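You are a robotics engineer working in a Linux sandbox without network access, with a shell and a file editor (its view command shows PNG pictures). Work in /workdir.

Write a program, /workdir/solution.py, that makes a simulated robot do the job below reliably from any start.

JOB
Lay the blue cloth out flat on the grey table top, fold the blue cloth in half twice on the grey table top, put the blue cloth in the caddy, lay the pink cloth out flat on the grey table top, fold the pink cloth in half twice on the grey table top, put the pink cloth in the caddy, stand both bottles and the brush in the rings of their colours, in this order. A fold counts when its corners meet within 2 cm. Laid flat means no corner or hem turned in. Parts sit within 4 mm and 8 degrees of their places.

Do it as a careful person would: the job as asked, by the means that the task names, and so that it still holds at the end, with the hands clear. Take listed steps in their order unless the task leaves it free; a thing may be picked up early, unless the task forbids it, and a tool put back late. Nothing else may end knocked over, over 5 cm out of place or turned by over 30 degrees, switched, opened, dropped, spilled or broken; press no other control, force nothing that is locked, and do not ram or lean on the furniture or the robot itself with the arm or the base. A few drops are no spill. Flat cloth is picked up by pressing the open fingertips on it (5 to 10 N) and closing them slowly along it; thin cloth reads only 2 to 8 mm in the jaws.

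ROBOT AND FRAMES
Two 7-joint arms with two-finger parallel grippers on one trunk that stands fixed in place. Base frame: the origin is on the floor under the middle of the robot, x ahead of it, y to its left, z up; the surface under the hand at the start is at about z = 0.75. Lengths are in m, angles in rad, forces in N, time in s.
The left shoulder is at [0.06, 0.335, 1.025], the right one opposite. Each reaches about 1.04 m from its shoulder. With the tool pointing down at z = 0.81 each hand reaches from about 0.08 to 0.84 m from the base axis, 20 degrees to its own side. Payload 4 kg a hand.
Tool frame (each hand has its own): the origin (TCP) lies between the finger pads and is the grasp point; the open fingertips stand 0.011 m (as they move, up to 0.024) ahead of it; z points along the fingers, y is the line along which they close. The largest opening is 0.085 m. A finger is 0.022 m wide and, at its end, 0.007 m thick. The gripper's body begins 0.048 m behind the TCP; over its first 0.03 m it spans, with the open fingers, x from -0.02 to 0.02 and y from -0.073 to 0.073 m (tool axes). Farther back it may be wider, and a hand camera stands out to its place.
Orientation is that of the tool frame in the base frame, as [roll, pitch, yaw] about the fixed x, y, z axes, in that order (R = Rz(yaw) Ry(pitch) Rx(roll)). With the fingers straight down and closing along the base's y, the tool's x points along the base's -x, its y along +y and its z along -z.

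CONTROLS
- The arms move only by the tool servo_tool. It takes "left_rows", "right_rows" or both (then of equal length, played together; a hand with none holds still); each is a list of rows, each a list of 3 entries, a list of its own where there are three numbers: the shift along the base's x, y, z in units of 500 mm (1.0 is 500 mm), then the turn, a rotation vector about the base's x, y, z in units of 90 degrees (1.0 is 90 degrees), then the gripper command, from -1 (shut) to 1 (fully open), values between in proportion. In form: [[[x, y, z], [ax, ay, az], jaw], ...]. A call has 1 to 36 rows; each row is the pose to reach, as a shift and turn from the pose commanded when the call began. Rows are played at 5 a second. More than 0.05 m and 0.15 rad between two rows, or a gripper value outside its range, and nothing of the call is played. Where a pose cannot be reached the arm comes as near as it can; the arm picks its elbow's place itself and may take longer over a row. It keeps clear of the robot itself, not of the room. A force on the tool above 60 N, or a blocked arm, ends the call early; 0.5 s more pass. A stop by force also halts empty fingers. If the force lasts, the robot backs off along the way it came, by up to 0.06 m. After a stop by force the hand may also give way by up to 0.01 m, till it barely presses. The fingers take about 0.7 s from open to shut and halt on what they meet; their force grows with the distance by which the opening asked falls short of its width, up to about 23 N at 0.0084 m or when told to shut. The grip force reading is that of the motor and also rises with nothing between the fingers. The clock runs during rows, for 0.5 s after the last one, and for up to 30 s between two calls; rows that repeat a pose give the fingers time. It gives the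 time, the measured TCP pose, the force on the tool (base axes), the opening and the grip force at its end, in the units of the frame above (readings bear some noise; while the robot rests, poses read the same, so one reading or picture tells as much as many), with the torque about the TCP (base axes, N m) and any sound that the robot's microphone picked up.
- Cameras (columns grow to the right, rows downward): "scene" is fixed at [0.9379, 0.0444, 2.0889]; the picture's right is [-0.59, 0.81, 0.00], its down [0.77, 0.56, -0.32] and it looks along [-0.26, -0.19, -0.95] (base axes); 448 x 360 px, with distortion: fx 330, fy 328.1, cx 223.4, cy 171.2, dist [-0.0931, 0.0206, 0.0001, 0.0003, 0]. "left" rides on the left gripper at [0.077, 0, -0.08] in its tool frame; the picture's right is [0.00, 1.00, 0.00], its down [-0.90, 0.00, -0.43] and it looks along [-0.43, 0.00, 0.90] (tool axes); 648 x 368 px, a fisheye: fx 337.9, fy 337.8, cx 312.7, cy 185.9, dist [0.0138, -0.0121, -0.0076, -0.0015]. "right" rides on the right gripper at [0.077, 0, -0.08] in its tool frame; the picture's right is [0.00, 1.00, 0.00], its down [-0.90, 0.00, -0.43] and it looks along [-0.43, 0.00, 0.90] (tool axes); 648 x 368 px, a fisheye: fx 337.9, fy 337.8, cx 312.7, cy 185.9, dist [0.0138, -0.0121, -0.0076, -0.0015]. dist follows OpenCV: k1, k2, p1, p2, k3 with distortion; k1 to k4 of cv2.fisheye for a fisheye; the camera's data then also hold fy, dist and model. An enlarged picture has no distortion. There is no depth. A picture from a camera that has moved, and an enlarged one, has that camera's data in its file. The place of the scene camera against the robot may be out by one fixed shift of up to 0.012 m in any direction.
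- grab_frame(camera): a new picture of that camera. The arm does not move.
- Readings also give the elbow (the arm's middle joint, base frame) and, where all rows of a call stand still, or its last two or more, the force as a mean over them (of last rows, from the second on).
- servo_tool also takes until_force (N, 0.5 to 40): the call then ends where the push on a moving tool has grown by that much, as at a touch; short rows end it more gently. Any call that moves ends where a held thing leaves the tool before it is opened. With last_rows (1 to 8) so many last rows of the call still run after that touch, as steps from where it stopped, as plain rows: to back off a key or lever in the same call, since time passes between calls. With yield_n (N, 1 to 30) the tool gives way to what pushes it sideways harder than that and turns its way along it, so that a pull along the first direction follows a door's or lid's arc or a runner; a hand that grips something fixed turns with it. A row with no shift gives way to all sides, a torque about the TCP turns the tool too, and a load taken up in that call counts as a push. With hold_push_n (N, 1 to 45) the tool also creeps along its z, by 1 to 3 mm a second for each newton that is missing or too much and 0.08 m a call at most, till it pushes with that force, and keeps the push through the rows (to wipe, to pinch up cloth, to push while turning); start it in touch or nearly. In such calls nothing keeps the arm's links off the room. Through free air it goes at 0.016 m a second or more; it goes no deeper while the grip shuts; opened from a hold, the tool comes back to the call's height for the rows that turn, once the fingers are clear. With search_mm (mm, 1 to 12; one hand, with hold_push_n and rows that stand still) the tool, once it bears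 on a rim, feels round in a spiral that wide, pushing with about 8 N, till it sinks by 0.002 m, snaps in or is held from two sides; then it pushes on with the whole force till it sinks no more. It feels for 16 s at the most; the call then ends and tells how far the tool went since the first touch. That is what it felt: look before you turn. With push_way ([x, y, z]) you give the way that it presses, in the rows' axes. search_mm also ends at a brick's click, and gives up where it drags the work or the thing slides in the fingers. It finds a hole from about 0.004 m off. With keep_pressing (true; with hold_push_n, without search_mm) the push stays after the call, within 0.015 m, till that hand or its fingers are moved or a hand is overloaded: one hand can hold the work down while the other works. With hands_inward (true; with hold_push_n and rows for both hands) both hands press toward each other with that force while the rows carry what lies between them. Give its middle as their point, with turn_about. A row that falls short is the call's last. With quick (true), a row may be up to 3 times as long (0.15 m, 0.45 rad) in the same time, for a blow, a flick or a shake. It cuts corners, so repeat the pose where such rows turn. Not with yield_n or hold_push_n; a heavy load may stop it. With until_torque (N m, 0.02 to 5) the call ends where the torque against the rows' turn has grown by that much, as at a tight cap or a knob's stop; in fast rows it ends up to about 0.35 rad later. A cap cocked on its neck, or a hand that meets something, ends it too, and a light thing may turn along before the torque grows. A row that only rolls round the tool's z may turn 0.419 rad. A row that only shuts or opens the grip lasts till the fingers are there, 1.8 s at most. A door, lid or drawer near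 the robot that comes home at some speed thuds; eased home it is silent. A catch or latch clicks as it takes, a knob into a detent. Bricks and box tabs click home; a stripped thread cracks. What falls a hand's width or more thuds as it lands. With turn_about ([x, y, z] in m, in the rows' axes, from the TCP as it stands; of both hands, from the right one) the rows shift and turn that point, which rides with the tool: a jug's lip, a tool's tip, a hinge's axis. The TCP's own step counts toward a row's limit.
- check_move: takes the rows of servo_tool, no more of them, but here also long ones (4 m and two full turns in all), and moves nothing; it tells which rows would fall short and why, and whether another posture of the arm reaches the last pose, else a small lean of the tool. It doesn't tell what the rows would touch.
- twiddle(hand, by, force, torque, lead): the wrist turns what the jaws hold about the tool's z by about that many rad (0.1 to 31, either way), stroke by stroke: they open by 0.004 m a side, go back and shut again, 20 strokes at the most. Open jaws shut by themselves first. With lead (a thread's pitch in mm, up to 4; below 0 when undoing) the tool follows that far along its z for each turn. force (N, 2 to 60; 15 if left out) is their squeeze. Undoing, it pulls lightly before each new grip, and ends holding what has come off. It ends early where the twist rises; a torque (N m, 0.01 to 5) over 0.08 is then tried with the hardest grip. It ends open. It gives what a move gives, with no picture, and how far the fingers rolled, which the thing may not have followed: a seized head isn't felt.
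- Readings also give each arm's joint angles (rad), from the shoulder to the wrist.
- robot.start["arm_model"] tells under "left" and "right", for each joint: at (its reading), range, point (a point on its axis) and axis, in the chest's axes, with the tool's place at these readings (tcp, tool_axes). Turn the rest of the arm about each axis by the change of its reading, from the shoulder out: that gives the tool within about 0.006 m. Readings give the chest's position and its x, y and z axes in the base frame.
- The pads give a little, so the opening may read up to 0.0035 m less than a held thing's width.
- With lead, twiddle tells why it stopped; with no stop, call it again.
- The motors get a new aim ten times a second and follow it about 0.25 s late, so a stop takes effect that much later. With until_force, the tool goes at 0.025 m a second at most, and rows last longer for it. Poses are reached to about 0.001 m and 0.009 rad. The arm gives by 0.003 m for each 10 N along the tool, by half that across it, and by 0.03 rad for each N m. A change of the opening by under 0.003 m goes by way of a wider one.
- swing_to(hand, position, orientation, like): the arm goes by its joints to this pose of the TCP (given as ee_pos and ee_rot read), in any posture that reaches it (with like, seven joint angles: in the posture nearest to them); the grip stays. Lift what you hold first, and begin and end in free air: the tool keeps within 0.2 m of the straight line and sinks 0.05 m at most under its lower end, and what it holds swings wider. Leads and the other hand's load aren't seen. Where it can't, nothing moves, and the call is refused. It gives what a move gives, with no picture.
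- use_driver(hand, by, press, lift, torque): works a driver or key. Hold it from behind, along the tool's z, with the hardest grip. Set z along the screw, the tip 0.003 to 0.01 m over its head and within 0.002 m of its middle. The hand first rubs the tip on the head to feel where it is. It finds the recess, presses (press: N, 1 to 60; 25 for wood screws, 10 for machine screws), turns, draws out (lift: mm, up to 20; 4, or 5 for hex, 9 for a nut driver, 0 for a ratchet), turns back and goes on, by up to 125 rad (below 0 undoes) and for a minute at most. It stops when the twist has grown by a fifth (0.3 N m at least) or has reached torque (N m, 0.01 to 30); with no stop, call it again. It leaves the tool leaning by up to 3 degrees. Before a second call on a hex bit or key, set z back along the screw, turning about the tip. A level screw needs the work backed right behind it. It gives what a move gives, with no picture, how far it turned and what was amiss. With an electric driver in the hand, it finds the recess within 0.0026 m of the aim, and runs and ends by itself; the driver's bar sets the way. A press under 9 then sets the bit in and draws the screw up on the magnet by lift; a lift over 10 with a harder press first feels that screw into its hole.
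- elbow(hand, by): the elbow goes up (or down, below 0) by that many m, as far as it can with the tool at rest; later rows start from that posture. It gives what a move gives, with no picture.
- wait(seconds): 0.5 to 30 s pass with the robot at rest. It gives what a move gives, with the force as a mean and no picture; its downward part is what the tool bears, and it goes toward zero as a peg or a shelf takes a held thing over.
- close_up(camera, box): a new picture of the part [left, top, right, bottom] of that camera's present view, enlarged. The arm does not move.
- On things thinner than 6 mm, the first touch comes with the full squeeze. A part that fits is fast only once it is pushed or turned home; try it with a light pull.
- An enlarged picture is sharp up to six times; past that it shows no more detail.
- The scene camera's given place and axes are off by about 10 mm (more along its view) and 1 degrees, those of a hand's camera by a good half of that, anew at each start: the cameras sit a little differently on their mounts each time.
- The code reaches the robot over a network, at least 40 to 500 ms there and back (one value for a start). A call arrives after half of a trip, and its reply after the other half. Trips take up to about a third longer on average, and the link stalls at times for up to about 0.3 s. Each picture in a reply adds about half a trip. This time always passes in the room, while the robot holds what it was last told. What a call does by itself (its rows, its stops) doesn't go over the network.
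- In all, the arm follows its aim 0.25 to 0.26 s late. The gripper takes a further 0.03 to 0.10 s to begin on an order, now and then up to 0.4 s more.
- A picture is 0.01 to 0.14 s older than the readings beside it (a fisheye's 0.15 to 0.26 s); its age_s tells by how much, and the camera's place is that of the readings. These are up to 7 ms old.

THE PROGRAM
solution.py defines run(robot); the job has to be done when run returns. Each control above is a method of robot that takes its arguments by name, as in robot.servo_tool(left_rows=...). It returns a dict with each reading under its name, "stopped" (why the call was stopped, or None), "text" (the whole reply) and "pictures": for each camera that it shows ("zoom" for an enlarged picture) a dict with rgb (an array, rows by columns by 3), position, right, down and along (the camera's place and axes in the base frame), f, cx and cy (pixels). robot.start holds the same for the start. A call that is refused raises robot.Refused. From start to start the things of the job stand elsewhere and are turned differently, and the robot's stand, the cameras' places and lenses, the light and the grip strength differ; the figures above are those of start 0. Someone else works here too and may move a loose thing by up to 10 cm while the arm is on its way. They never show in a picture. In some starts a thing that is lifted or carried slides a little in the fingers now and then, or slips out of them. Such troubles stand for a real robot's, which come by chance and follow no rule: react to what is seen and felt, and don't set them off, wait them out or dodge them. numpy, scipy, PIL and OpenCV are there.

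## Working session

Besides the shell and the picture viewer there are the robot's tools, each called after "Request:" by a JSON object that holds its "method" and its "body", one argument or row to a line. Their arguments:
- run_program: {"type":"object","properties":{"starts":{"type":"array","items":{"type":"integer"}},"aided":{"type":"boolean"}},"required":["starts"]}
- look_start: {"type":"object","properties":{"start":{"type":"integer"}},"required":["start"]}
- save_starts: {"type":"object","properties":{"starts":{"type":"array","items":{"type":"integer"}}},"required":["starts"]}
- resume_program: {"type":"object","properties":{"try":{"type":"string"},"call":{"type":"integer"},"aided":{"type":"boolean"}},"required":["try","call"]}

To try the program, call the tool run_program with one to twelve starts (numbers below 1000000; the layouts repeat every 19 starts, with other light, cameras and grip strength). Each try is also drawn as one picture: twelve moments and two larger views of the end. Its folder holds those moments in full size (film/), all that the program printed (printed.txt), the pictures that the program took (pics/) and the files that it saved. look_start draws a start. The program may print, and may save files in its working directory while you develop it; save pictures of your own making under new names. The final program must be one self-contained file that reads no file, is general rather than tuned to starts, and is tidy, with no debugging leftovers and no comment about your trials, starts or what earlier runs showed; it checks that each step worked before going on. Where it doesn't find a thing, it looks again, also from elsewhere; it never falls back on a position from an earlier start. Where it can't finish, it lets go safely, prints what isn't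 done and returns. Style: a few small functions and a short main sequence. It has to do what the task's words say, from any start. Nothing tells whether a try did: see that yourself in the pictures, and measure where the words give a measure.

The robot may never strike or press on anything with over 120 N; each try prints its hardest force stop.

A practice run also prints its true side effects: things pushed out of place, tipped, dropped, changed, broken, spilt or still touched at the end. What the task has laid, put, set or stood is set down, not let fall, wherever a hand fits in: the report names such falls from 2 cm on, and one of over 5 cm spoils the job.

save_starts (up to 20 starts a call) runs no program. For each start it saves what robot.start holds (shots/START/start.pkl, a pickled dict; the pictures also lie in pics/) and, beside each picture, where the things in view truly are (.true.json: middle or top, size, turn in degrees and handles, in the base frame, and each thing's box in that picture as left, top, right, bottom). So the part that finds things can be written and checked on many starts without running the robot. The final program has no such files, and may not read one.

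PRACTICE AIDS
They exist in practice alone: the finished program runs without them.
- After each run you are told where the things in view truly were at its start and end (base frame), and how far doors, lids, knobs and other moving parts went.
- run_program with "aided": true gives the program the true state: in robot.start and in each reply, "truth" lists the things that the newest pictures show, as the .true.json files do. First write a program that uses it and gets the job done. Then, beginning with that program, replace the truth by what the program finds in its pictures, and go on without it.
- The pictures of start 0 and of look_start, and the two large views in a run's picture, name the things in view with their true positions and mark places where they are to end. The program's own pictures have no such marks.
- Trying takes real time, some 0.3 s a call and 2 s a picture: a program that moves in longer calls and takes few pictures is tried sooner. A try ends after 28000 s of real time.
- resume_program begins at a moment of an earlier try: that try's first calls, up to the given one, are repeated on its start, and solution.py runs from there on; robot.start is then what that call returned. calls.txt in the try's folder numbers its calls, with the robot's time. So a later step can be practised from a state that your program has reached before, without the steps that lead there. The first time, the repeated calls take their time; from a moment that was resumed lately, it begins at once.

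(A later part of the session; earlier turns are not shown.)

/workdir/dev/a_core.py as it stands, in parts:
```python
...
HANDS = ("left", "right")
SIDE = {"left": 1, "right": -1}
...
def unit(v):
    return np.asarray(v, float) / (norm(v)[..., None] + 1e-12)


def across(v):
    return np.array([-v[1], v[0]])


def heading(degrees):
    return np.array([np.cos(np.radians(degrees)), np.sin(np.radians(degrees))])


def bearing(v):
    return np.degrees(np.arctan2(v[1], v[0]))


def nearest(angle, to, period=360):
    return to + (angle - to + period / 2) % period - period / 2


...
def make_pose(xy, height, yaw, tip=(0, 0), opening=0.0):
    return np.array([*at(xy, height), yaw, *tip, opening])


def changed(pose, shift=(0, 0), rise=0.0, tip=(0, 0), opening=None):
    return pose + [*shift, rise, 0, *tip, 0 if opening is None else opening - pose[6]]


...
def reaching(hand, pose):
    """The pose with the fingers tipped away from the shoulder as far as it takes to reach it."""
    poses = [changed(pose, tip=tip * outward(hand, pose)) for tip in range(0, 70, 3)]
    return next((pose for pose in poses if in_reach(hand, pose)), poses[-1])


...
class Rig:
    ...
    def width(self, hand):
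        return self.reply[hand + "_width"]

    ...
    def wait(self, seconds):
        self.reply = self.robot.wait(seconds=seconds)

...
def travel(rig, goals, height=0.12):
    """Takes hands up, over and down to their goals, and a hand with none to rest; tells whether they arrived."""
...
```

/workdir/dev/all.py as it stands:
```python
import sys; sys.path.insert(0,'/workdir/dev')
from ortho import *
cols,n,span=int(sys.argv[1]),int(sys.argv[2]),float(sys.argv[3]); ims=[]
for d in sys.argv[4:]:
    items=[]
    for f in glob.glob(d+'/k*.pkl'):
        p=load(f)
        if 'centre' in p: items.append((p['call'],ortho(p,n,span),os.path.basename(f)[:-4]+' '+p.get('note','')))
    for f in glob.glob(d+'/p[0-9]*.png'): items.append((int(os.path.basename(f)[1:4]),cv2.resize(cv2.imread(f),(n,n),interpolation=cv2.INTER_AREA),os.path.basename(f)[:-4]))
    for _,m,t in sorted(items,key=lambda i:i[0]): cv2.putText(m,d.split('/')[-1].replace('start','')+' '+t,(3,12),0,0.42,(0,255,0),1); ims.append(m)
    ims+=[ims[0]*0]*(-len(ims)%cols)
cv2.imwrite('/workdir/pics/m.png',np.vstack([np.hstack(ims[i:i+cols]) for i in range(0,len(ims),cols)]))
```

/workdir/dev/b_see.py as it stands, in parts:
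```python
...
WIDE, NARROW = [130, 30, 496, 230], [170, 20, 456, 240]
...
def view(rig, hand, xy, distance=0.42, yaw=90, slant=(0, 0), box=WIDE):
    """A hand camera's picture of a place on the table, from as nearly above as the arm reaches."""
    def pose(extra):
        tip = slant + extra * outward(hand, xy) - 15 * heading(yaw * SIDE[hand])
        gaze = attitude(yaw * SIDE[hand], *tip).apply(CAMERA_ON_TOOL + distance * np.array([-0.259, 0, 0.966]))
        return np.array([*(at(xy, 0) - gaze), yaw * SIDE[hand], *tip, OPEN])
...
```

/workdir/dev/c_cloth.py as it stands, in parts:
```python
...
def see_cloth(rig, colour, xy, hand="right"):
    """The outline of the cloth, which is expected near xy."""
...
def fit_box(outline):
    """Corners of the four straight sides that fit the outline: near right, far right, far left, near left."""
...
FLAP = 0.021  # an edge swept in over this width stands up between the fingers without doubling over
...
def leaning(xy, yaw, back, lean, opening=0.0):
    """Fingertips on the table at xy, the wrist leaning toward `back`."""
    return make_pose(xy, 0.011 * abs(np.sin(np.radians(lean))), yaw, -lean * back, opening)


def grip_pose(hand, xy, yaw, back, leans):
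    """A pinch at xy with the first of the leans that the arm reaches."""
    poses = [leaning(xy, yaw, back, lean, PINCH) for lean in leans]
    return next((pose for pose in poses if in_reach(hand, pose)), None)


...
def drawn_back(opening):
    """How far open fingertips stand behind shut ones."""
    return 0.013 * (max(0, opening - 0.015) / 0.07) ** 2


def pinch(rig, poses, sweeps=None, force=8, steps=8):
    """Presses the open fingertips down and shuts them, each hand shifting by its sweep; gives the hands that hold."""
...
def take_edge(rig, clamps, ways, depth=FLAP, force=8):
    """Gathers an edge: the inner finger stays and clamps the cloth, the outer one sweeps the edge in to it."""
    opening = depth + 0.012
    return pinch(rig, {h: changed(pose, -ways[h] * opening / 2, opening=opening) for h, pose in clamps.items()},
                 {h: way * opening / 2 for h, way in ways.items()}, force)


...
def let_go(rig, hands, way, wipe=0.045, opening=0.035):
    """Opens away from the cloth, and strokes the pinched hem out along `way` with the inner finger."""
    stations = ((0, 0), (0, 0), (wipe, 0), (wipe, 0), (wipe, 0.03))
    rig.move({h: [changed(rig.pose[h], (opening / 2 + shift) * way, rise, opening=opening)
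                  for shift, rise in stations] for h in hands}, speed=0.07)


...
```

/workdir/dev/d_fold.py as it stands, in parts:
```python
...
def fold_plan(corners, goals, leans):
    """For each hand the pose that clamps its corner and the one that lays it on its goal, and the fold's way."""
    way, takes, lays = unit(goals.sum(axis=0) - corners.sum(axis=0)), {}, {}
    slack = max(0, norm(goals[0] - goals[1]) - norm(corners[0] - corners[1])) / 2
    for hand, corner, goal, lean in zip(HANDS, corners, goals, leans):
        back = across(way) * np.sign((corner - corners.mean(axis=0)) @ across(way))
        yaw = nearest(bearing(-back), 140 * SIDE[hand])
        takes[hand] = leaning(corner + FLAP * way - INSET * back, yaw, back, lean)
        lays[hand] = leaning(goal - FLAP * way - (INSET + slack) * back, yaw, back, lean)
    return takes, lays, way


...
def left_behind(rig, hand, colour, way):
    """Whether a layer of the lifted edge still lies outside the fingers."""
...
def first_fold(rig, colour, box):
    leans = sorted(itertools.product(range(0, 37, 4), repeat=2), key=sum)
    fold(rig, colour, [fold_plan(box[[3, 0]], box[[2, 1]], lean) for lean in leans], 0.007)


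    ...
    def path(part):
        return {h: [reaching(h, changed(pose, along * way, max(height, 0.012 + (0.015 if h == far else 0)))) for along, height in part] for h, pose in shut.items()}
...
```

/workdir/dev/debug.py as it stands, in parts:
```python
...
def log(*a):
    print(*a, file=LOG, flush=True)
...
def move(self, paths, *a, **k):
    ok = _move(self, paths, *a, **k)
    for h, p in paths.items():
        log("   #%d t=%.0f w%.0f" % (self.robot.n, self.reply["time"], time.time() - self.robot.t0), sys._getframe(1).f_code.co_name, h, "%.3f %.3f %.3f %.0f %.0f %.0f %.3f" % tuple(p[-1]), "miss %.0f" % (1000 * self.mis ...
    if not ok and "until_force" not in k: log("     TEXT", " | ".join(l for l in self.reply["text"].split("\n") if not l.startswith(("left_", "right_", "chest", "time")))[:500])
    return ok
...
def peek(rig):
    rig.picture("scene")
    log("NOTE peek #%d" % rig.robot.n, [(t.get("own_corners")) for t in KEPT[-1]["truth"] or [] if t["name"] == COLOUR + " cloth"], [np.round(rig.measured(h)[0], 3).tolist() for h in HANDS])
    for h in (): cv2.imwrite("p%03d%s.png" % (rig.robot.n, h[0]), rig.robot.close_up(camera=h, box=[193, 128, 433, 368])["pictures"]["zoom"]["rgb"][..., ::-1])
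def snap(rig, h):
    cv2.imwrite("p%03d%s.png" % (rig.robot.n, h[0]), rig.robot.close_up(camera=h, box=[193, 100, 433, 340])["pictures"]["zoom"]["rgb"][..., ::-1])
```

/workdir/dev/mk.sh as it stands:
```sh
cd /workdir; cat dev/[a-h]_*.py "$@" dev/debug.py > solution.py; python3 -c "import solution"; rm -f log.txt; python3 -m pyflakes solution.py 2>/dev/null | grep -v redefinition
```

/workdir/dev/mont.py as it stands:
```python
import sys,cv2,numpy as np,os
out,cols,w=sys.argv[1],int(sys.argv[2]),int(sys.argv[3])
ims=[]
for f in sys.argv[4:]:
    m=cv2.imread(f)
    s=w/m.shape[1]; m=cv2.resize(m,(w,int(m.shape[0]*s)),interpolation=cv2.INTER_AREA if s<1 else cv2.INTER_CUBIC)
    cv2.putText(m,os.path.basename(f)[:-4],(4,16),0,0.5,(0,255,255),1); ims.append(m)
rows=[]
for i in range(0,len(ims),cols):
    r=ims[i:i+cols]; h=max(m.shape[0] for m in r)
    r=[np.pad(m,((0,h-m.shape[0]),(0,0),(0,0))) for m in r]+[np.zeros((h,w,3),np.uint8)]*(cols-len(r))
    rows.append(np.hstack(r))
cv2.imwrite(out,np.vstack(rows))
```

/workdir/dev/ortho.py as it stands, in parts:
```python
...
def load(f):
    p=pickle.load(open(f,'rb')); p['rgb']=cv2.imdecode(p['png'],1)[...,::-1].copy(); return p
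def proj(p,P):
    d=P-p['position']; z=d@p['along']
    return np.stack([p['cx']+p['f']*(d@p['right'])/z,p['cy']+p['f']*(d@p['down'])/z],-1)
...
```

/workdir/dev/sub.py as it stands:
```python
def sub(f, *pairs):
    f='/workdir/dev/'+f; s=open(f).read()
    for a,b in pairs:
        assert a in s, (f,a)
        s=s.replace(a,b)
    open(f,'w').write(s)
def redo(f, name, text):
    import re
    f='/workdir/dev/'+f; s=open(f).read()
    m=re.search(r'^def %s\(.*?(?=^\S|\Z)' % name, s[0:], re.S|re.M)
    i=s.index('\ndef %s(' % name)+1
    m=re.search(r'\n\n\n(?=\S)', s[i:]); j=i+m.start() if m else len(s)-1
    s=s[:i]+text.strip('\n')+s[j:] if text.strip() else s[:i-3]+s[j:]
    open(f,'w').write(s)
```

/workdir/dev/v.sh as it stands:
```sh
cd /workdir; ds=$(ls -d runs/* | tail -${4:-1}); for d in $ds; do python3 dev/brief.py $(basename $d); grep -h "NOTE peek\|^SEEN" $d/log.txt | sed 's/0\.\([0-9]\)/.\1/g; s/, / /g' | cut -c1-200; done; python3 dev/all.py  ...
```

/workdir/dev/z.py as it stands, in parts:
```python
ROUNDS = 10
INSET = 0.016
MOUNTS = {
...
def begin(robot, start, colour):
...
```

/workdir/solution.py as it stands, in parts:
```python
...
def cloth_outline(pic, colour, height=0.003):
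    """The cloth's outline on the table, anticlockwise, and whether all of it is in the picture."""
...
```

View /workdir/pics/m.png

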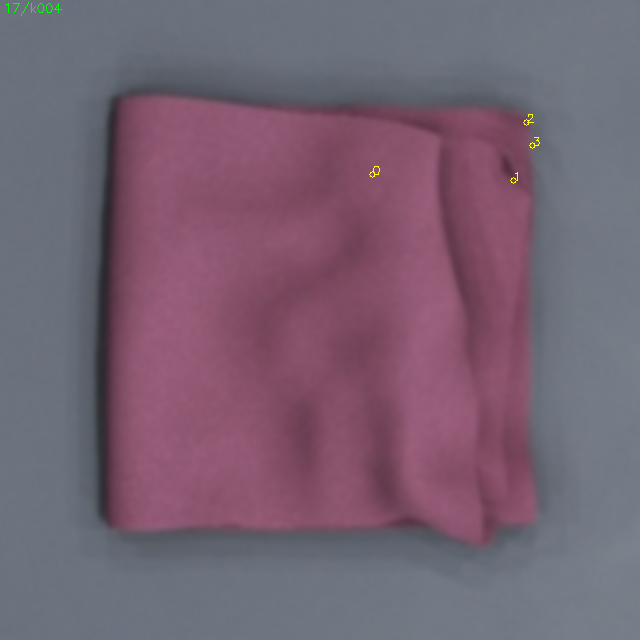

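```bash
cd /workdir; cat > dev/y.py <<'E'
def crease(rig, box, start=0.015, o=0.04):
    nr, fr, fl, nl = box
    poses = {}
    for h, c, way, out in (("left", fl, unit(fr - fl), unit(fl - nl)), ("right", fr, unit(fl - fr), unit(fr - nr))):
        poses[h] = changed(grip_pose(h, c + (start + o / 2) * way - 0.016 * out, nearest(bearing(-out), 180 * SIDE[h]), -out, range(0, 30, 4)), opening=o)
    travel(rig, {h: changed(p, rise=0.03) for h, p in poses.items()})
    rig.move({h: [changed(p, rise=0.002 - drawn_back(o))] for h, p in poses.items()}, speed=0.07)
    rig.move({h: [changed(rig.pose[h], rise=drawn_back(o) - drawn_back((1 - s) * o), opening=(1 - s) * o) for s in (0, 0, *np.linspace(0, 1, 6), 1, 1, *np.linspace(1, 0, 6))] for h in poses}, hold_push_n=10)
    rig.move({h: [changed(p, rise=0.03)] for h, p in poses.items()}, speed=0.1)
    [snap(rig, h) for h in HANDS]
def fold2(rig, colour, box, ends):
    takes, lays, way = min([fold_plan(box[ends][::order], box[3-np.array(ends)][::order], (0,20)[::order]) for order in (1,-1)], key=plan_stretch)
    far = max(HANDS, key=lambda h: takes[h][0])
    take_edge(rig, takes, dict.fromkeys(HANDS, way), force=10)
    peek(rig); left_behind(rig, far, colour, way); snap(rig, far)
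    arc = ((0.2, 0.055), (0.5, 0.075), (0.8, 0.045), (1, 0.012), (1, 0))
    rig.move({h: [changed(takes[h], share * (lays[h] - takes[h])[:2], height + 0.011) for share, height in arc] for h in HANDS}, speed=0.12)
    snap(rig, far)
    let_go(rig, HANDS, way, FLAP + 0.012, 0.024)
    return see_cloth(rig, colour, box.mean(axis=0) + 0.065 * way)
E
cat > dev/x.py <<'E'
def run(robot):
    rig, caddy, place, colour = begin(robot, 2, "pink")
    crease(rig, fit_box(see_cloth(rig, colour, place)))
    first_fold(rig, colour, fit_box(see_cloth(rig, colour, place)))
    fold2(rig, colour, fit_box(see_cloth(rig, colour, place + [0.065, 0])), [2, 3])
E
sh dev/mk.sh dev/z.py dev/y.py dev/x.py
```

```text
(no output)
```

Request:
{"method": "resume_program", "body": {
  "try": "010_start2",
  "call": 67,
  "aided": true
}}

```text
start 2: the program ran to its end; ended at 248 s after 37 calls; force stops 0; side effects: none; picture: runs/030_start2/film.png
truly, at the start (base frame, m): blue cloth middle [0.361, 0.48, 0.768], its own corners [[0.378, 0.494, 0.751], [0.392, 0.423, 0.761], [0.373, 0.483, 0.801], [0.404, 0.559, 0.751]], 27% lying open; grey table top top [0.65, 0.1, 0.75], turned 90.0 degrees; caddy top [0.472, -0.165, 0.754], turned -90.0 degrees; pink cloth middle [0.599, 0.326, 0.767], its own corners [[0.555, 0.405, 0.751], [0.559, 0.308, 0.751], [0.698, 0.228, 0.751], [0.672, 0.368, 0.757]], 28% lying open; spray bottle middle [0.287, -0.34, 0.81], turned -95.0 degrees; polish bottle middle [0.52, -0.365, 0.795], turned 34.0 degrees; dusting brush middle [0.481, -0.429, 0.798], turned 127.0 degrees; panel caddy middle [0.472, -0.188, 0.77], turned -90.0 degrees
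truly, at the end (base frame, m): blue cloth middle [0.361, 0.48, 0.768], its own corners [[0.378, 0.494, 0.751], [0.392, 0.423, 0.761], [0.373, 0.483, 0.801], [0.404, 0.559, 0.751]], 27% lying open; grey table top top [0.65, 0.1, 0.75], turned 90.0 degrees; caddy top [0.472, -0.165, 0.754], turned -90.0 degrees; pink cloth middle [0.568, 0.076, 0.754], its own corners [[0.623, 0.012, 0.752], [0.645, 0.026, 0.751], [0.643, 0.034, 0.758], [0.564, 0.08, 0.752]], 28% lying open; spray bottle middle [0.287, -0.34, 0.81], turned -95.0 degrees; polish bottle middle [0.52, -0.365, 0.795], turned 34.0 degrees; dusting brush middle [0.481, -0.429, 0.798], turned 127.0 degrees; panel caddy middle [0.472, -0.188, 0.77], turned -90.0 degrees
```

```bash
sh /workdir/dev/v.sh 4 330 0.34
```

```text
030_start2 
  pink t=182 #3:98{93 z15} 1#12:96{92 z16} w1.6,1.5 (behind left 0) (behind right 0) 5#24:53{F1 17,17} w1.4,2.1 (behind left 0) 8#37:28
SEEN k000 #3 t=182 pink cover .98 [[257 251 253 267] [0 3 1 0] 8] [[.391 -.004 .762] [.643 .018 .751] [.633 .278 .751] [.387 .262 .765]] .93 .765
SEEN k001 #12 t=202 pink cover .96 [[254 246 253 269] [2 3 3 1] 5] [[.394 -.005 .762] [.644 .026 .751] [.634 .273 .751] [.389 .261 .766]] .92 .766
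NOTE peek #17 [[[.41 -.003 .782] [.644 .026 .751] [.635 .274 .751] [.406 .256 .79]]] [[.407 .247 .772] [.409 .01 .771]]
SEEN k005 #24 t=225 pink cover .53 [[139 259 136 273] [6 5 5 2] 5] [[.629 .018 .751] [.645 .024 .751] [.646 .278 .751] [.635 .265 .755]] .51 .77
NOTE peek #29 [[[.621 .015 .751] [.642 .025 .751] [.644 .263 .763] [.635 .258 .769]]] [[.632 .259 .77] [.535 .258 .769]]
SEEN k008 #37 t=248 pink cover .28 [[139 136 149 133] [2 11 3 3] 9] [[.623 .012 .752] [.645 .026 .751] [.643 .034 .758] [.564 .08 .752]] .28 .769
```

View /workdir/pics/m.png

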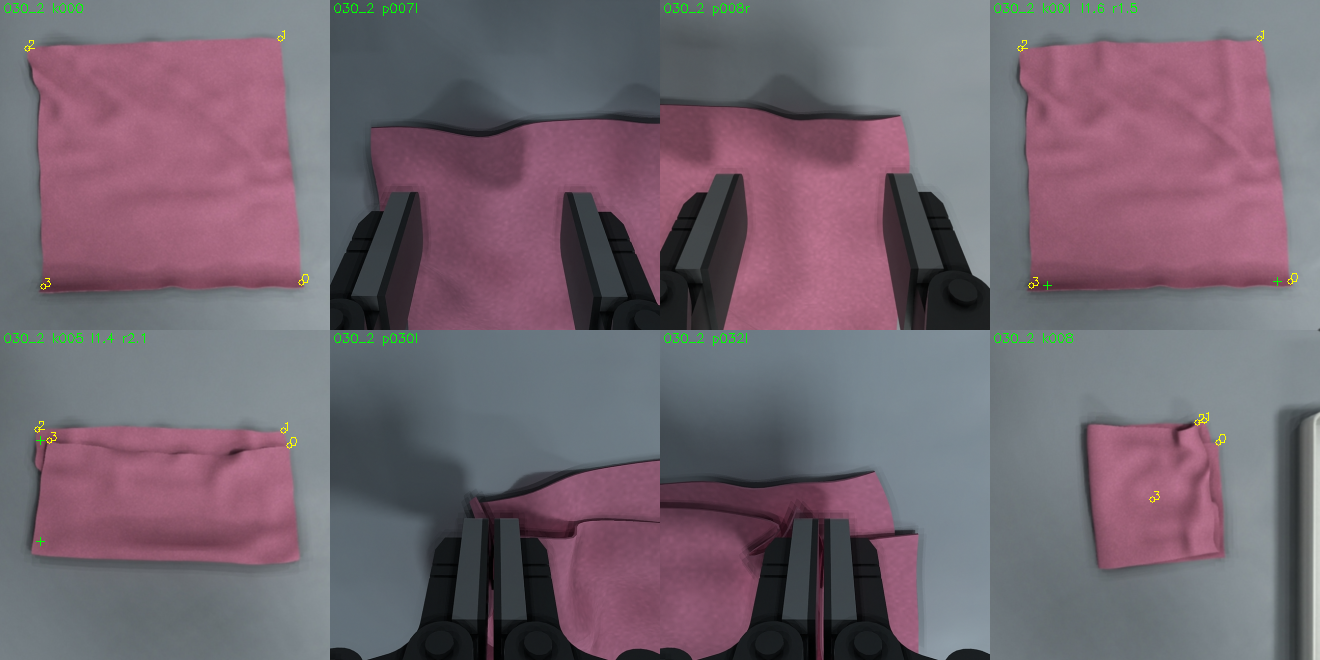

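```bash
cd /workdir; python3 - <<'E'
import sys; sys.path.insert(0,'dev')
from ortho import *
import solution as S
for k in ('k001','k005'):
    p=load(f'runs/030_start2/{k}.pkl'); print(p['position'], S.fit_box(S.cloth_outline(p,'pink')[0]).round(3).tolist())
from sub import *
sub('y.py',("def crease(rig, box, start=0.015, o=0.04)","def crease(rig, box, o=0.036)"),
("c + (start + o / 2) * way - 0.016 * out, nearest(bearing(-out), 180 * SIDE[h]), -out, range(0, 30, 4))","c + 0.012 * way - 0.023 * out, nearest(bearing(way), 270 * SIDE[h]), -way, range(0, 30, 4))"))
sub('d_fold.py',("goal - FLAP * way -","goal - (FLAP - 0.005) * way -"))
sub('z.py',("INSET = 0.016","INSET = 0.02"))
E
rm -f log.txt; sh dev/mk.sh dev/z.py dev/y.py dev/x.py
```

```text
[0.53201131 0.13287814 1.16495515] [[0.39, -0.008], [0.642, 0.023], [0.636, 0.27], [0.384, 0.26]]
[0.58254805 0.12035888 1.16586684] [[0.506, 0.007], [0.644, 0.02], [0.651, 0.279], [0.515, 0.28]]
```

Request:
{"method": "resume_program", "body": {
  "try": "010_start2",
  "call": 67,
  "aided": true
}}

```text
start 2: the program ran to its end; ended at 248 s after 37 calls; force stops 0; side effects: none; picture: runs/031_start2/film.png
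truly, at the start (base frame, m): blue cloth middle [0.361, 0.48, 0.768], its own corners [[0.378, 0.494, 0.751], [0.392, 0.423, 0.761], [0.373, 0.483, 0.801], [0.404, 0.559, 0.751]], 27% lying open; grey table top top [0.65, 0.1, 0.75], turned 90.0 degrees; caddy top [0.472, -0.165, 0.754], turned -90.0 degrees; pink cloth middle [0.599, 0.326, 0.767], its own corners [[0.555, 0.405, 0.751], [0.559, 0.308, 0.751], [0.698, 0.228, 0.751], [0.672, 0.368, 0.757]], 28% lying open; spray bottle middle [0.287, -0.34, 0.81], turned -95.0 degrees; polish bottle middle [0.52, -0.365, 0.795], turned 34.0 degrees; dusting brush middle [0.481, -0.429, 0.798], turned 127.0 degrees; panel caddy middle [0.472, -0.188, 0.77], turned -90.0 degrees
truly, at the end (base frame, m): blue cloth middle [0.361, 0.48, 0.768], its own corners [[0.378, 0.494, 0.751], [0.392, 0.423, 0.761], [0.373, 0.483, 0.801], [0.404, 0.559, 0.751]], 27% lying open; grey table top top [0.65, 0.1, 0.75], turned 90.0 degrees; caddy top [0.472, -0.165, 0.754], turned -90.0 degrees; pink cloth middle [0.584, 0.064, 0.755], its own corners [[0.637, 0.002, 0.751], [0.65, 0.008, 0.751], [0.643, 0.011, 0.768], [0.642, -0.004, 0.755]], 26% lying open; spray bottle middle [0.287, -0.34, 0.81], turned -95.0 degrees; polish bottle middle [0.52, -0.365, 0.795], turned 34.0 degrees; dusting brush middle [0.481, -0.429, 0.798], turned 127.0 degrees; panel caddy middle [0.472, -0.188, 0.77], turned -90.0 degrees
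```

```bash
sh /workdir/dev/v.sh 4 330 0.34
```

```text
031_start2 
  pink t=182 #3:98{93 z15} 1#12:96{9 z16} w1.6,1.7 (behind left 0) (behind right 1) 5#24:52{F1 9,13} w2.0,2.4 (behind left 179) 8#37:27{F2 20/15}
SEEN k000 #3 t=182 pink cover .98 [[257 251 252 267] [1 3 0 0] 9] [[.391 -.004 .762] [.643 .018 .751] [.633 .278 .751] [.387 .262 .765]] .93 .765
SEEN k001 #12 t=204 pink cover .96 [[249 254 247 269] [2 2 5 0] 6] [[.404 -.005 .762] [.649 .016 .751] [.636 .279 .751] [.4 .262 .766]] .9 .766
NOTE peek #17 [[[.422 -.001 .781] [.649 .016 .751] [.638 .279 .751] [.418 .262 .784]]] [[.42 .242 .772] [.421 .015 .773]]
SEEN k005 #24 t=226 pink cover .52 [[129 259 135 273] [1 2 1 4] 5] [[.644 .017 .751] [.653 .017 .751] [.651 .279 .751] [.64 .272 .752]] .48 .774
NOTE peek #29 [[[.638 .017 .751] [.649 .017 .751] [.634 .264 .769] [.64 .254 .782]]] [[.631 .254 .77] [.542 .258 .771]]
SEEN k008 #37 t=247 pink cover .27 [[132 141 140 134] [5 8 4 9] 7] [[.637 .002 .751] [.65 .008 .751] [.643 .011 .768] [.642 -.004 .755]] .26 .775
```

View /workdir/pics/m.png

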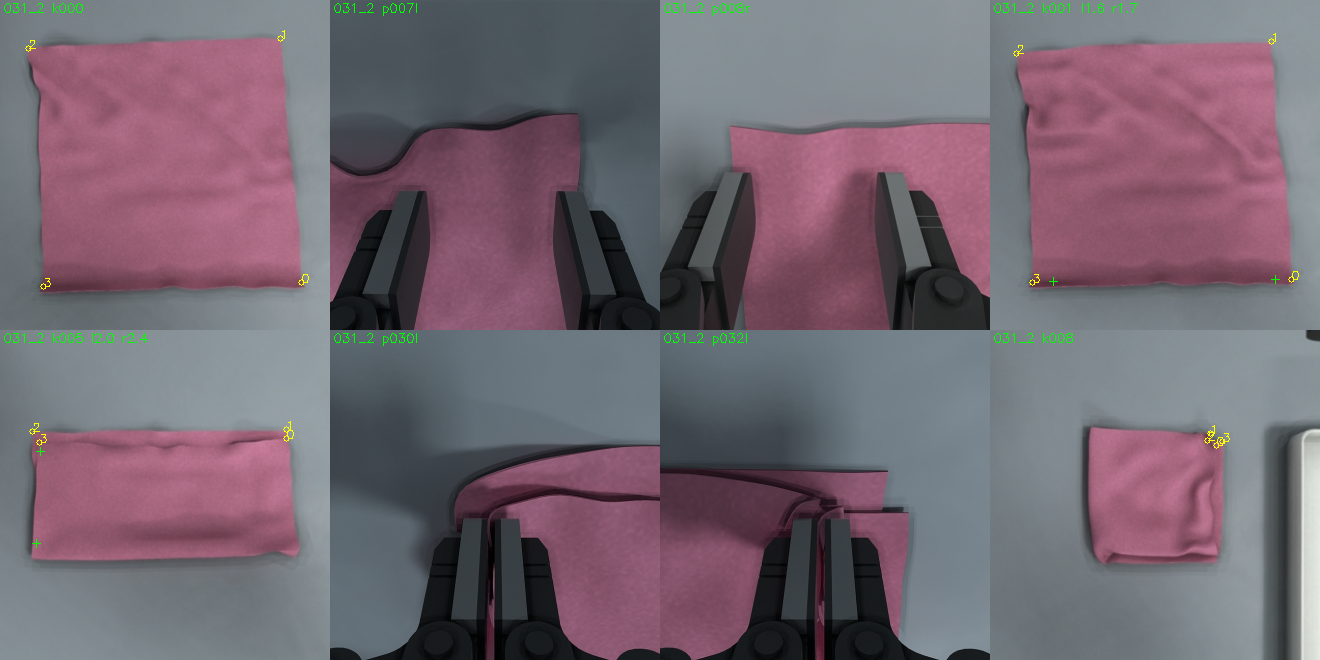

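```bash
cd /workdir; cat >> dev/y.py <<'E'
def stow2(rig, colour, box, centre, d=0.026):
    tip = unit(box[1] - box[3]); end = heading(-45)
    p = changed(grip_pose("right", box[1] - d * tip, nearest(bearing(-tip), -225), -tip, range(0, 30, 4)), opening=0.082)
    pinch(rig, {"right": p}, force=10); snap(rig, "right"); peek(rig)
    yaw = -225; g = 0.092 - d
    path = [changed(rig.pose["right"], -0.04 * tip, 0.09), changed(rig.pose["right"], -0.05 * tip, 0.2)] + [make_pose(centre + a * end, h, yaw) for a, h in ((-0.095, 0.225), (-0.095, 0.17), (-0.06, 0.135), (g - 0.02, 0.035), (g, 0.012))]
    path = [reaching("right", q) for q in path]
    rig.move({"right": path[:4]}, speed=0.12); peek(rig)
    cv2.imwrite("p%03ds.png" % rig.robot.n, rig.robot.close_up(camera="scene", box=[170, 110, 310, 250])["pictures"]["zoom"]["rgb"][..., ::-1])
    rig.move({"right": path[4:]}, speed=0.1)
    q = rig.pose["right"]
    rig.move({"right": [changed(q, opening=0.04), changed(q, opening=0.04), changed(q, rise=0.05, opening=0.04)]}, speed=0.07); snap(rig, "right")
    see_cloth(rig, colour, centre)
E
cat > dev/x.py <<'E'
def run(robot):
    rig, caddy, place, colour = begin(robot, 2, "pink")
    stow2(rig, colour, fit_box(see_cloth(rig, colour, place + [0.065, -0.065])), caddy + [-0.08, 0])
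E
sh dev/mk.sh dev/z.py dev/y.py dev/x.py; tail -2 runs/031_start2/calls.txt | cut -c1-100
```

```text
103 247.4 s wait
104 247.6 s close_up
```

Request:
{"method": "resume_program", "body": {
  "try": "031_start2",
  "call": 104,
  "aided": true
}}

```text
start 2: the program ran to its end; ended at 278 s after 18 calls; force stops 0; side effects: none; picture: runs/032_start2/film.png
truly, at the start (base frame, m): blue cloth middle [0.361, 0.48, 0.768], its own corners [[0.378, 0.494, 0.751], [0.392, 0.423, 0.761], [0.373, 0.483, 0.801], [0.404, 0.559, 0.751]], 27% lying open; grey table top top [0.65, 0.1, 0.75], turned 90.0 degrees; caddy top [0.472, -0.165, 0.754], turned -90.0 degrees; pink cloth middle [0.599, 0.326, 0.767], its own corners [[0.555, 0.405, 0.751], [0.559, 0.308, 0.751], [0.698, 0.228, 0.751], [0.672, 0.368, 0.757]], 28% lying open; spray bottle middle [0.287, -0.34, 0.81], turned -95.0 degrees; polish bottle middle [0.52, -0.365, 0.795], turned 34.0 degrees; dusting brush middle [0.481, -0.429, 0.798], turned 127.0 degrees; panel caddy middle [0.472, -0.188, 0.77], turned -90.0 degrees
truly, at the end (base frame, m): blue cloth middle [0.361, 0.48, 0.768], its own corners [[0.378, 0.494, 0.751], [0.392, 0.423, 0.761], [0.373, 0.483, 0.801], [0.404, 0.559, 0.751]], 27% lying open; grey table top top [0.65, 0.1, 0.75], turned 90.0 degrees; caddy top [0.472, -0.165, 0.754], turned -90.0 degrees; pink cloth middle [0.392, -0.16, 0.771], its own corners [[0.439, -0.21, 0.763], [0.439, -0.214, 0.755], [0.463, -0.211, 0.767], [0.454, -0.219, 0.766]], 21% lying open; spray bottle middle [0.287, -0.34, 0.81], turned -95.0 degrees; polish bottle middle [0.52, -0.365, 0.795], turned 34.0 degrees; dusting brush middle [0.481, -0.429, 0.798],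 turned 127.0 degrees; panel caddy middle [0.472, -0.188, 0.77], turned -90.0 degrees
```

```bash
sh /workdir/dev/v.sh 5 300 0.26
```

```text
032_start2 
  pink t=250 #3:27{F2 20/15} w4.1 3#18:21{F2 27/24}
SEEN k000 #3 t=250 pink cover .27 [[132 141 140 135] [6 8 4 9] 7] [[.637 .002 .751] [.65 .008 .751] [.643 .011 .768] [.642 -.004 .755]] .26 .775
NOTE peek #9 [[[.628 .018 .766] [.634 .009 .757] [.645 .001 .786] [.641 .003 .775]]] [[.519 .364 1.009] [.63 .015 .767]]
NOTE peek #11 [[[.323 -.095 .919] [.329 -.104 .909] [.34 -.112 .939] [.335 -.111 .927]]] [[.519 .364 1.009] [.325 -.099 .919]]
SEEN k003 #18 t=278 pink cover .21 [[101 115 153 131] [2 1 8 29] 16] [[.439 -.21 .763] [.439 -.214 .755] [.463 -.211 .767] [.454 -.219 .766]] .21 .794
```

View /workdir/pics/m.png

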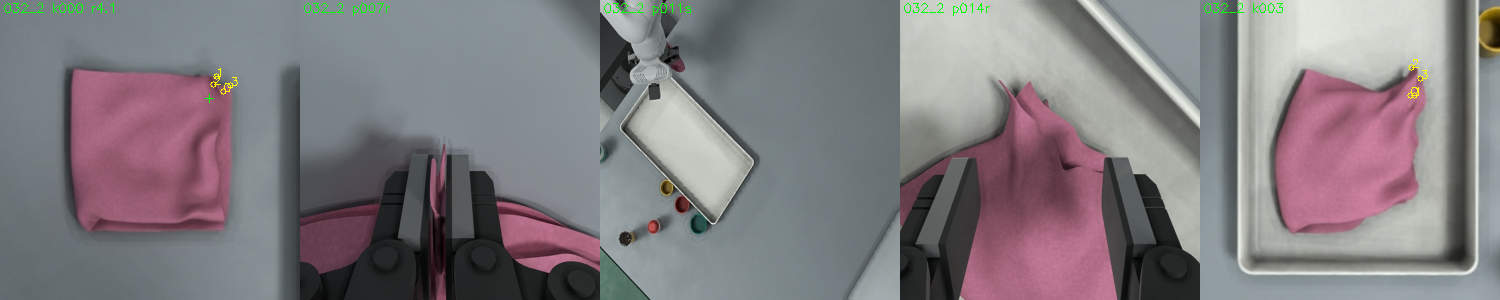

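```bash
cd /workdir; cat >> dev/y.py <<'E'
def stow3(rig, colour, box, centre, two):
    nr, fr, fl, nl = box
    out = unit(fl - nl); way = -across(out); mid = (fl + nl) / 2; depth = 0.025
    grips = {"left": (0.042, 180, 1, 2), "right": (-0.042, 0, -1, 22)} if two else {"right": (0.01, -180, -1, 6)}
    clamps = {h: leaning(mid + s * out + depth * way, nearest(bearing(out), yaw, 180), b * out, lean) for h, (s, yaw, b, lean) in grips.items()}
    if two: clamps["right"][3] -= 0
    take_edge(rig, clamps, dict.fromkeys(clamps, way), depth, 10); peek(rig); snap(rig, "right")
    def poses(xy, angle, height):
        o = heading(angle)
        return {h: reaching(h, changed(leaning(xy + s * o, clamps[h][3] + angle - bearing(out), b * o, lean), rise=height)) for h, (s, yaw, b, lean) in grips.items()}
    a0 = bearing(out); a1 = 0 if two else 90; ax = heading(a1 - 90)
    path = [poses(mid + 0.055 * way, a0, 0.07), poses(mid + 0.08 * way, a0, 0.17)] + [poses(centre + a * ax, a1, h) for a, h in ((0.065, 0.18), (0.065, 0.115), (0.035, 0.085), (-0.03, 0.025), (-0.04, 0.012))]
    rig.move({h: [p[h] for p in path[:4]] for h in clamps}, speed=0.12); peek(rig); snap(rig, "right")
    rig.move({h: [p[h] for p in path[4:]] for h in clamps}, speed=0.08)
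    let_go(rig, list(clamps), -ax, 0.02, 0.016)
    see_cloth(rig, colour, centre)
E
cat > dev/x.py <<'E'
def run(robot):
    rig, caddy, place, colour = begin(robot, 2, "pink")
    stow3(rig, colour, fit_box(see_cloth(rig, colour, place + [0.065, -0.065])), caddy + [-0.06, 0], False)
E
sh dev/mk.sh dev/z.py dev/y.py dev/x.py
```

```text
(no output)
```

Request:
{"method": "resume_program", "body": {
  "try": "031_start2",
  "call": 104,
  "aided": true
}}

```text
start 2: the program ran to its end; ended at 274 s after 17 calls; force stops 0; side effects: none; picture: runs/033_start2/film.png
truly, at the start (base frame, m): blue cloth middle [0.361, 0.48, 0.768], its own corners [[0.378, 0.494, 0.751], [0.392, 0.423, 0.761], [0.373, 0.483, 0.801], [0.404, 0.559, 0.751]], 27% lying open; grey table top top [0.65, 0.1, 0.75], turned 90.0 degrees; caddy top [0.472, -0.165, 0.754], turned -90.0 degrees; pink cloth middle [0.599, 0.326, 0.767], its own corners [[0.555, 0.405, 0.751], [0.559, 0.308, 0.751], [0.698, 0.228, 0.751], [0.672, 0.368, 0.757]], 28% lying open; spray bottle middle [0.287, -0.34, 0.81], turned -95.0 degrees; polish bottle middle [0.52, -0.365, 0.795], turned 34.0 degrees; dusting brush middle [0.481, -0.429, 0.798], turned 127.0 degrees; panel caddy middle [0.472, -0.188, 0.77], turned -90.0 degrees
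truly, at the end (base frame, m): blue cloth middle [0.361, 0.48, 0.768], its own corners [[0.378, 0.494, 0.751], [0.392, 0.423, 0.761], [0.373, 0.483, 0.801], [0.404, 0.559, 0.751]], 27% lying open; grey table top top [0.65, 0.1, 0.75], turned 90.0 degrees; caddy top [0.472, -0.165, 0.754], turned -90.0 degrees; pink cloth middle [0.404, -0.172, 0.762], its own corners [[0.461, -0.118, 0.755], [0.459, -0.113, 0.755], [0.459, -0.114, 0.772], [0.469, -0.115, 0.758]], 26% lying open; spray bottle middle [0.287, -0.34, 0.81], turned -95.0 degrees; polish bottle middle [0.52, -0.365, 0.795], turned 34.0 degrees; dusting brush middle [0.481, -0.429, 0.798], turned 127.0 degrees; panel caddy middle [0.472, -0.188, 0.77], turned -90.0 degrees
```

```bash
cd /workdir; sed -i 's/\[-0.06, 0\], False/[0.08, 0], True/' dev/x.py; sh dev/mk.sh dev/z.py dev/y.py dev/x.py
```

```text
(no output)
```

Request:
{"method": "resume_program", "body": {
  "try": "031_start2",
  "call": 104,
  "aided": true
}}

```text
start 2: the program ran to its end; ended at 277 s after 17 calls; force stops 0; side effects: none; picture: runs/034_start2/film.png
truly, at the start (base frame, m): blue cloth middle [0.361, 0.48, 0.768], its own corners [[0.378, 0.494, 0.751], [0.392, 0.423, 0.761], [0.373, 0.483, 0.801], [0.404, 0.559, 0.751]], 27% lying open; grey table top top [0.65, 0.1, 0.75], turned 90.0 degrees; caddy top [0.472, -0.165, 0.754], turned -90.0 degrees; pink cloth middle [0.599, 0.326, 0.767], its own corners [[0.555, 0.405, 0.751], [0.559, 0.308, 0.751], [0.698, 0.228, 0.751], [0.672, 0.368, 0.757]], 28% lying open; spray bottle middle [0.287, -0.34, 0.81], turned -95.0 degrees; polish bottle middle [0.52, -0.365, 0.795], turned 34.0 degrees; dusting brush middle [0.481, -0.429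, 0.798], turned 127.0 degrees; panel caddy middle [0.472, -0.188, 0.77], turned -90.0 degrees
truly, at the end (base frame, m): blue cloth middle [0.361, 0.48, 0.768], its own corners [[0.378, 0.494, 0.751], [0.392, 0.423, 0.761], [0.373, 0.483, 0.801], [0.404, 0.559, 0.751]], 27% lying open; grey table top top [0.65, 0.1, 0.75], turned 90.0 degrees; caddy top [0.472, -0.165, 0.754], turned -90.0 degrees; pink cloth middle [0.545, -0.173, 0.762], its own corners [[0.594, -0.217, 0.755], [0.606, -0.19, 0.755], [0.596, -0.238, 0.768], [0.595, -0.245, 0.755]], 25% lying open; spray bottle middle [0.287, -0.34, 0.81], turned -95.0 degrees; polish bottle middle [0.52, -0.365, 0.795], turned 34.0 degrees; dusting brush middle [0.481, -0.429, 0.798], turned 127.0 degrees; panel caddy middle [0.472, -0.188, 0.77], turned -90.0 degrees
```

```bash
sh /workdir/dev/v.sh 4 300 0.26 2
```

```text
033_start2 
  pink t=250 #3:27{F2 20/15} w2.1 3#17:28{F2 18/10}
SEEN k000 #3 t=250 pink cover .27 [[132 141 141 135] [5 8 4 9] 7] [[.637 .002 .751] [.65 .008 .751] [.643 .011 .768] [.642 -.004 .755]] .26 .775
NOTE peek #8 [[[.64 .003 .751] [.653 .009 .751] [.65 .018 .767] [.646 -.001 .755]]] [[.519 .364 1.009] [.597 .111 .77]]
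NOTE peek #11 [[[.466 -.119 .755] [.461 -.114 .754] [.492 -.131 .762] [.472 -.117 .755]]] [[.519 .364 1.009] [.476 -.155 .866]]
SEEN k003 #17 t=274 pink cover .28 [[137 139 137 141] [4 13 9 8] 11] [[.461 -.118 .755] [.459 -.113 .755] [.459 -.114 .772] [.469 -.115 .758]] .26 .784
034_start2 
  pink t=250 #3:27{F2 20/15} w3.5,2.1 3#17:27{F2 56/56}
SEEN k000 #3 t=250 pink cover .27 [[132 141 141 135] [5 8 4 9] 7] [[.637 .002 .751] [.65 .008 .751] [.643 .011 .768] [.642 -.004 .755]] .26 .775
NOTE peek #8 [[[.633 -.001 .751] [.648 .004 .751] [.639 .008 .768] [.636 -.006 .755]]] [[.63 .112 .77] [.548 .109 .773]]
NOTE peek #11 [[[.6 -.23 .755] [.613 -.217 .755] [.596 -.255 .769] [.6 -.254 .755]]] [[.594 -.23 .867] [.51 -.231 .869]]
SEEN k003 #17 t=277 pink cover .27 [[125 137 143 134] [4 7 4 6] 5] [[.594 -.217 .755] [.606 -.19 .755] [.596 -.238 .768] [.595 -.245 .755]] .25 .792
```

View /workdir/pics/m.png

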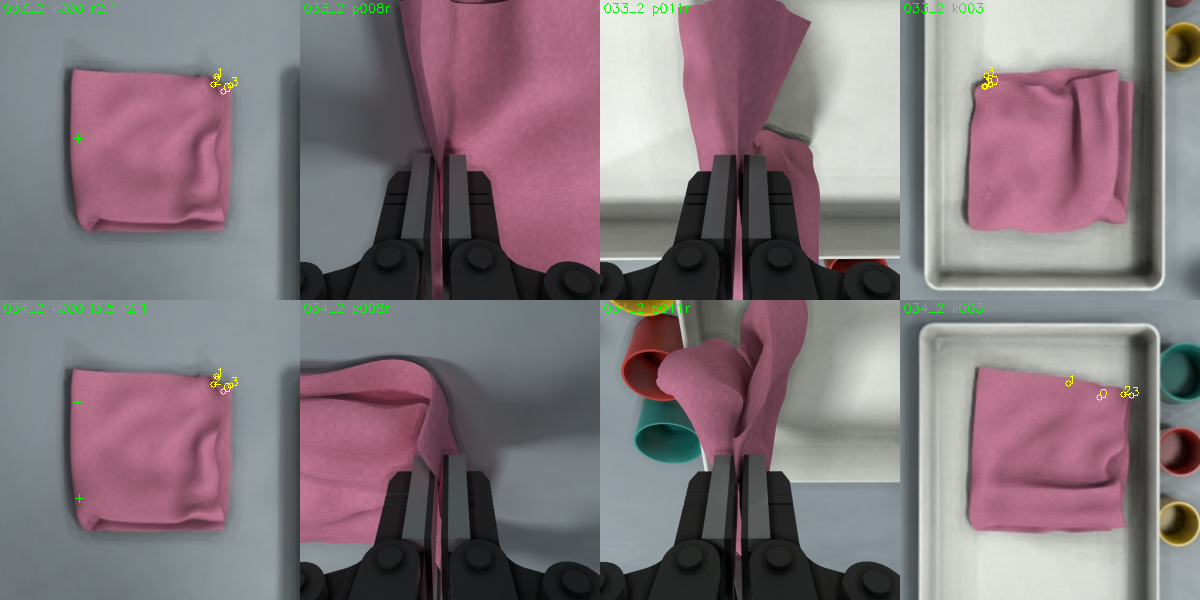

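```bash
cd /workdir; cat > dev/x.py <<'E'
def run(robot):
    rig, caddy, place, colour = begin(robot, 2, "pink")
    for xy, d, yaw, box in ((caddy + [0, -0.05], 0.42, 180, WIDE), (caddy + [0, -0.2], 0.42, 90, WIDE), (caddy + [0.08, -0.118], 0.22, 180, NARROW), ((0.287, -0.34), 0.3, 180, NARROW), ((0.52, -0.365), 0.28, 180, NARROW), ((0.481, -0.429), 0.28, 180, NARROW)):
        p = view(rig, "right", xy, d, yaw, box=box); cv2.imwrite("p%03d.png" % robot.n, p["rgb"][..., ::-1])
    for i in range(6):
        rig.wait(0.5); log("NOTE", rig.width("left"), rig.width("right"), rig.reply["right_ee_pos"])
E
sh dev/mk.sh dev/z.py dev/y.py dev/x.py
```

```text
(no output)
```

Request:
{"method": "resume_program", "body": {
  "try": "031_start2",
  "call": 104,
  "aided": true
}}

```text
start 2: the program ran to its end; ended at 278 s after 24 calls; force stops 0; side effects: none; picture: runs/035_start2/film.png
truly, at the start (base frame, m): blue cloth middle [0.361, 0.48, 0.768], its own corners [[0.378, 0.494, 0.751], [0.392, 0.423, 0.761], [0.373, 0.483, 0.801], [0.404, 0.559, 0.751]], 27% lying open; grey table top top [0.65, 0.1, 0.75], turned 90.0 degrees; caddy top [0.472, -0.165, 0.754], turned -90.0 degrees; pink cloth middle [0.599, 0.326, 0.767], its own corners [[0.555, 0.405, 0.751], [0.559, 0.308, 0.751], [0.698, 0.228, 0.751], [0.672, 0.368, 0.757]], 28% lying open; spray bottle middle [0.287, -0.34, 0.81], turned -95.0 degrees; polish bottle middle [0.52, -0.365, 0.795], turned 34.0 degrees; dusting brush middle [0.481, -0.429, 0.798], turned 127.0 degrees; panel caddy middle [0.472, -0.188, 0.77], turned -90.0 degrees
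truly, at the end (base frame, m): blue cloth middle [0.361, 0.48, 0.768], its own corners [[0.378, 0.494, 0.751], [0.392, 0.423, 0.761], [0.373, 0.483, 0.801], [0.404, 0.559, 0.751]], 27% lying open; grey table top top [0.65, 0.1, 0.75], turned 90.0 degrees; caddy top [0.472, -0.165, 0.754], turned -90.0 degrees; pink cloth middle [0.584, 0.064, 0.755], its own corners [[0.637, 0.002, 0.751], [0.65, 0.008, 0.751], [0.643, 0.011, 0.768], [0.642, -0.004, 0.755]], 26% lying open; spray bottle middle [0.287, -0.34, 0.81], turned -95.0 degrees; polish bottle middle [0.52, -0.365, 0.795], turned 34.0 degrees; dusting brush middle [0.481, -0.429, 0.798], turned 127.0 degrees; panel caddy middle [0.472, -0.188, 0.77], turned -90.0 degrees
```

```bash
cd /workdir; python3 dev/brief.py; python3 dev/mont.py pics/m.png 3 480 runs/035_start2/p0*.png
```

```text
035_start2 (0.0851 0.0849 [0.4267, -0.4286, 0.9334]) (0.0851 0.0849 [0.4267, -0.4286, 0.9334]) (0.0851 0.0849 [0.4266, -0.4286, 0.9334]) (0.0851 0.0849 [0.4266, -0.4286, 0.9334]) (0.0851 0.0849 [0.4266, -0.4285, 0.9334]) (0.0851 0.0849 [0.4267, -0.4286, 0.9334])
```

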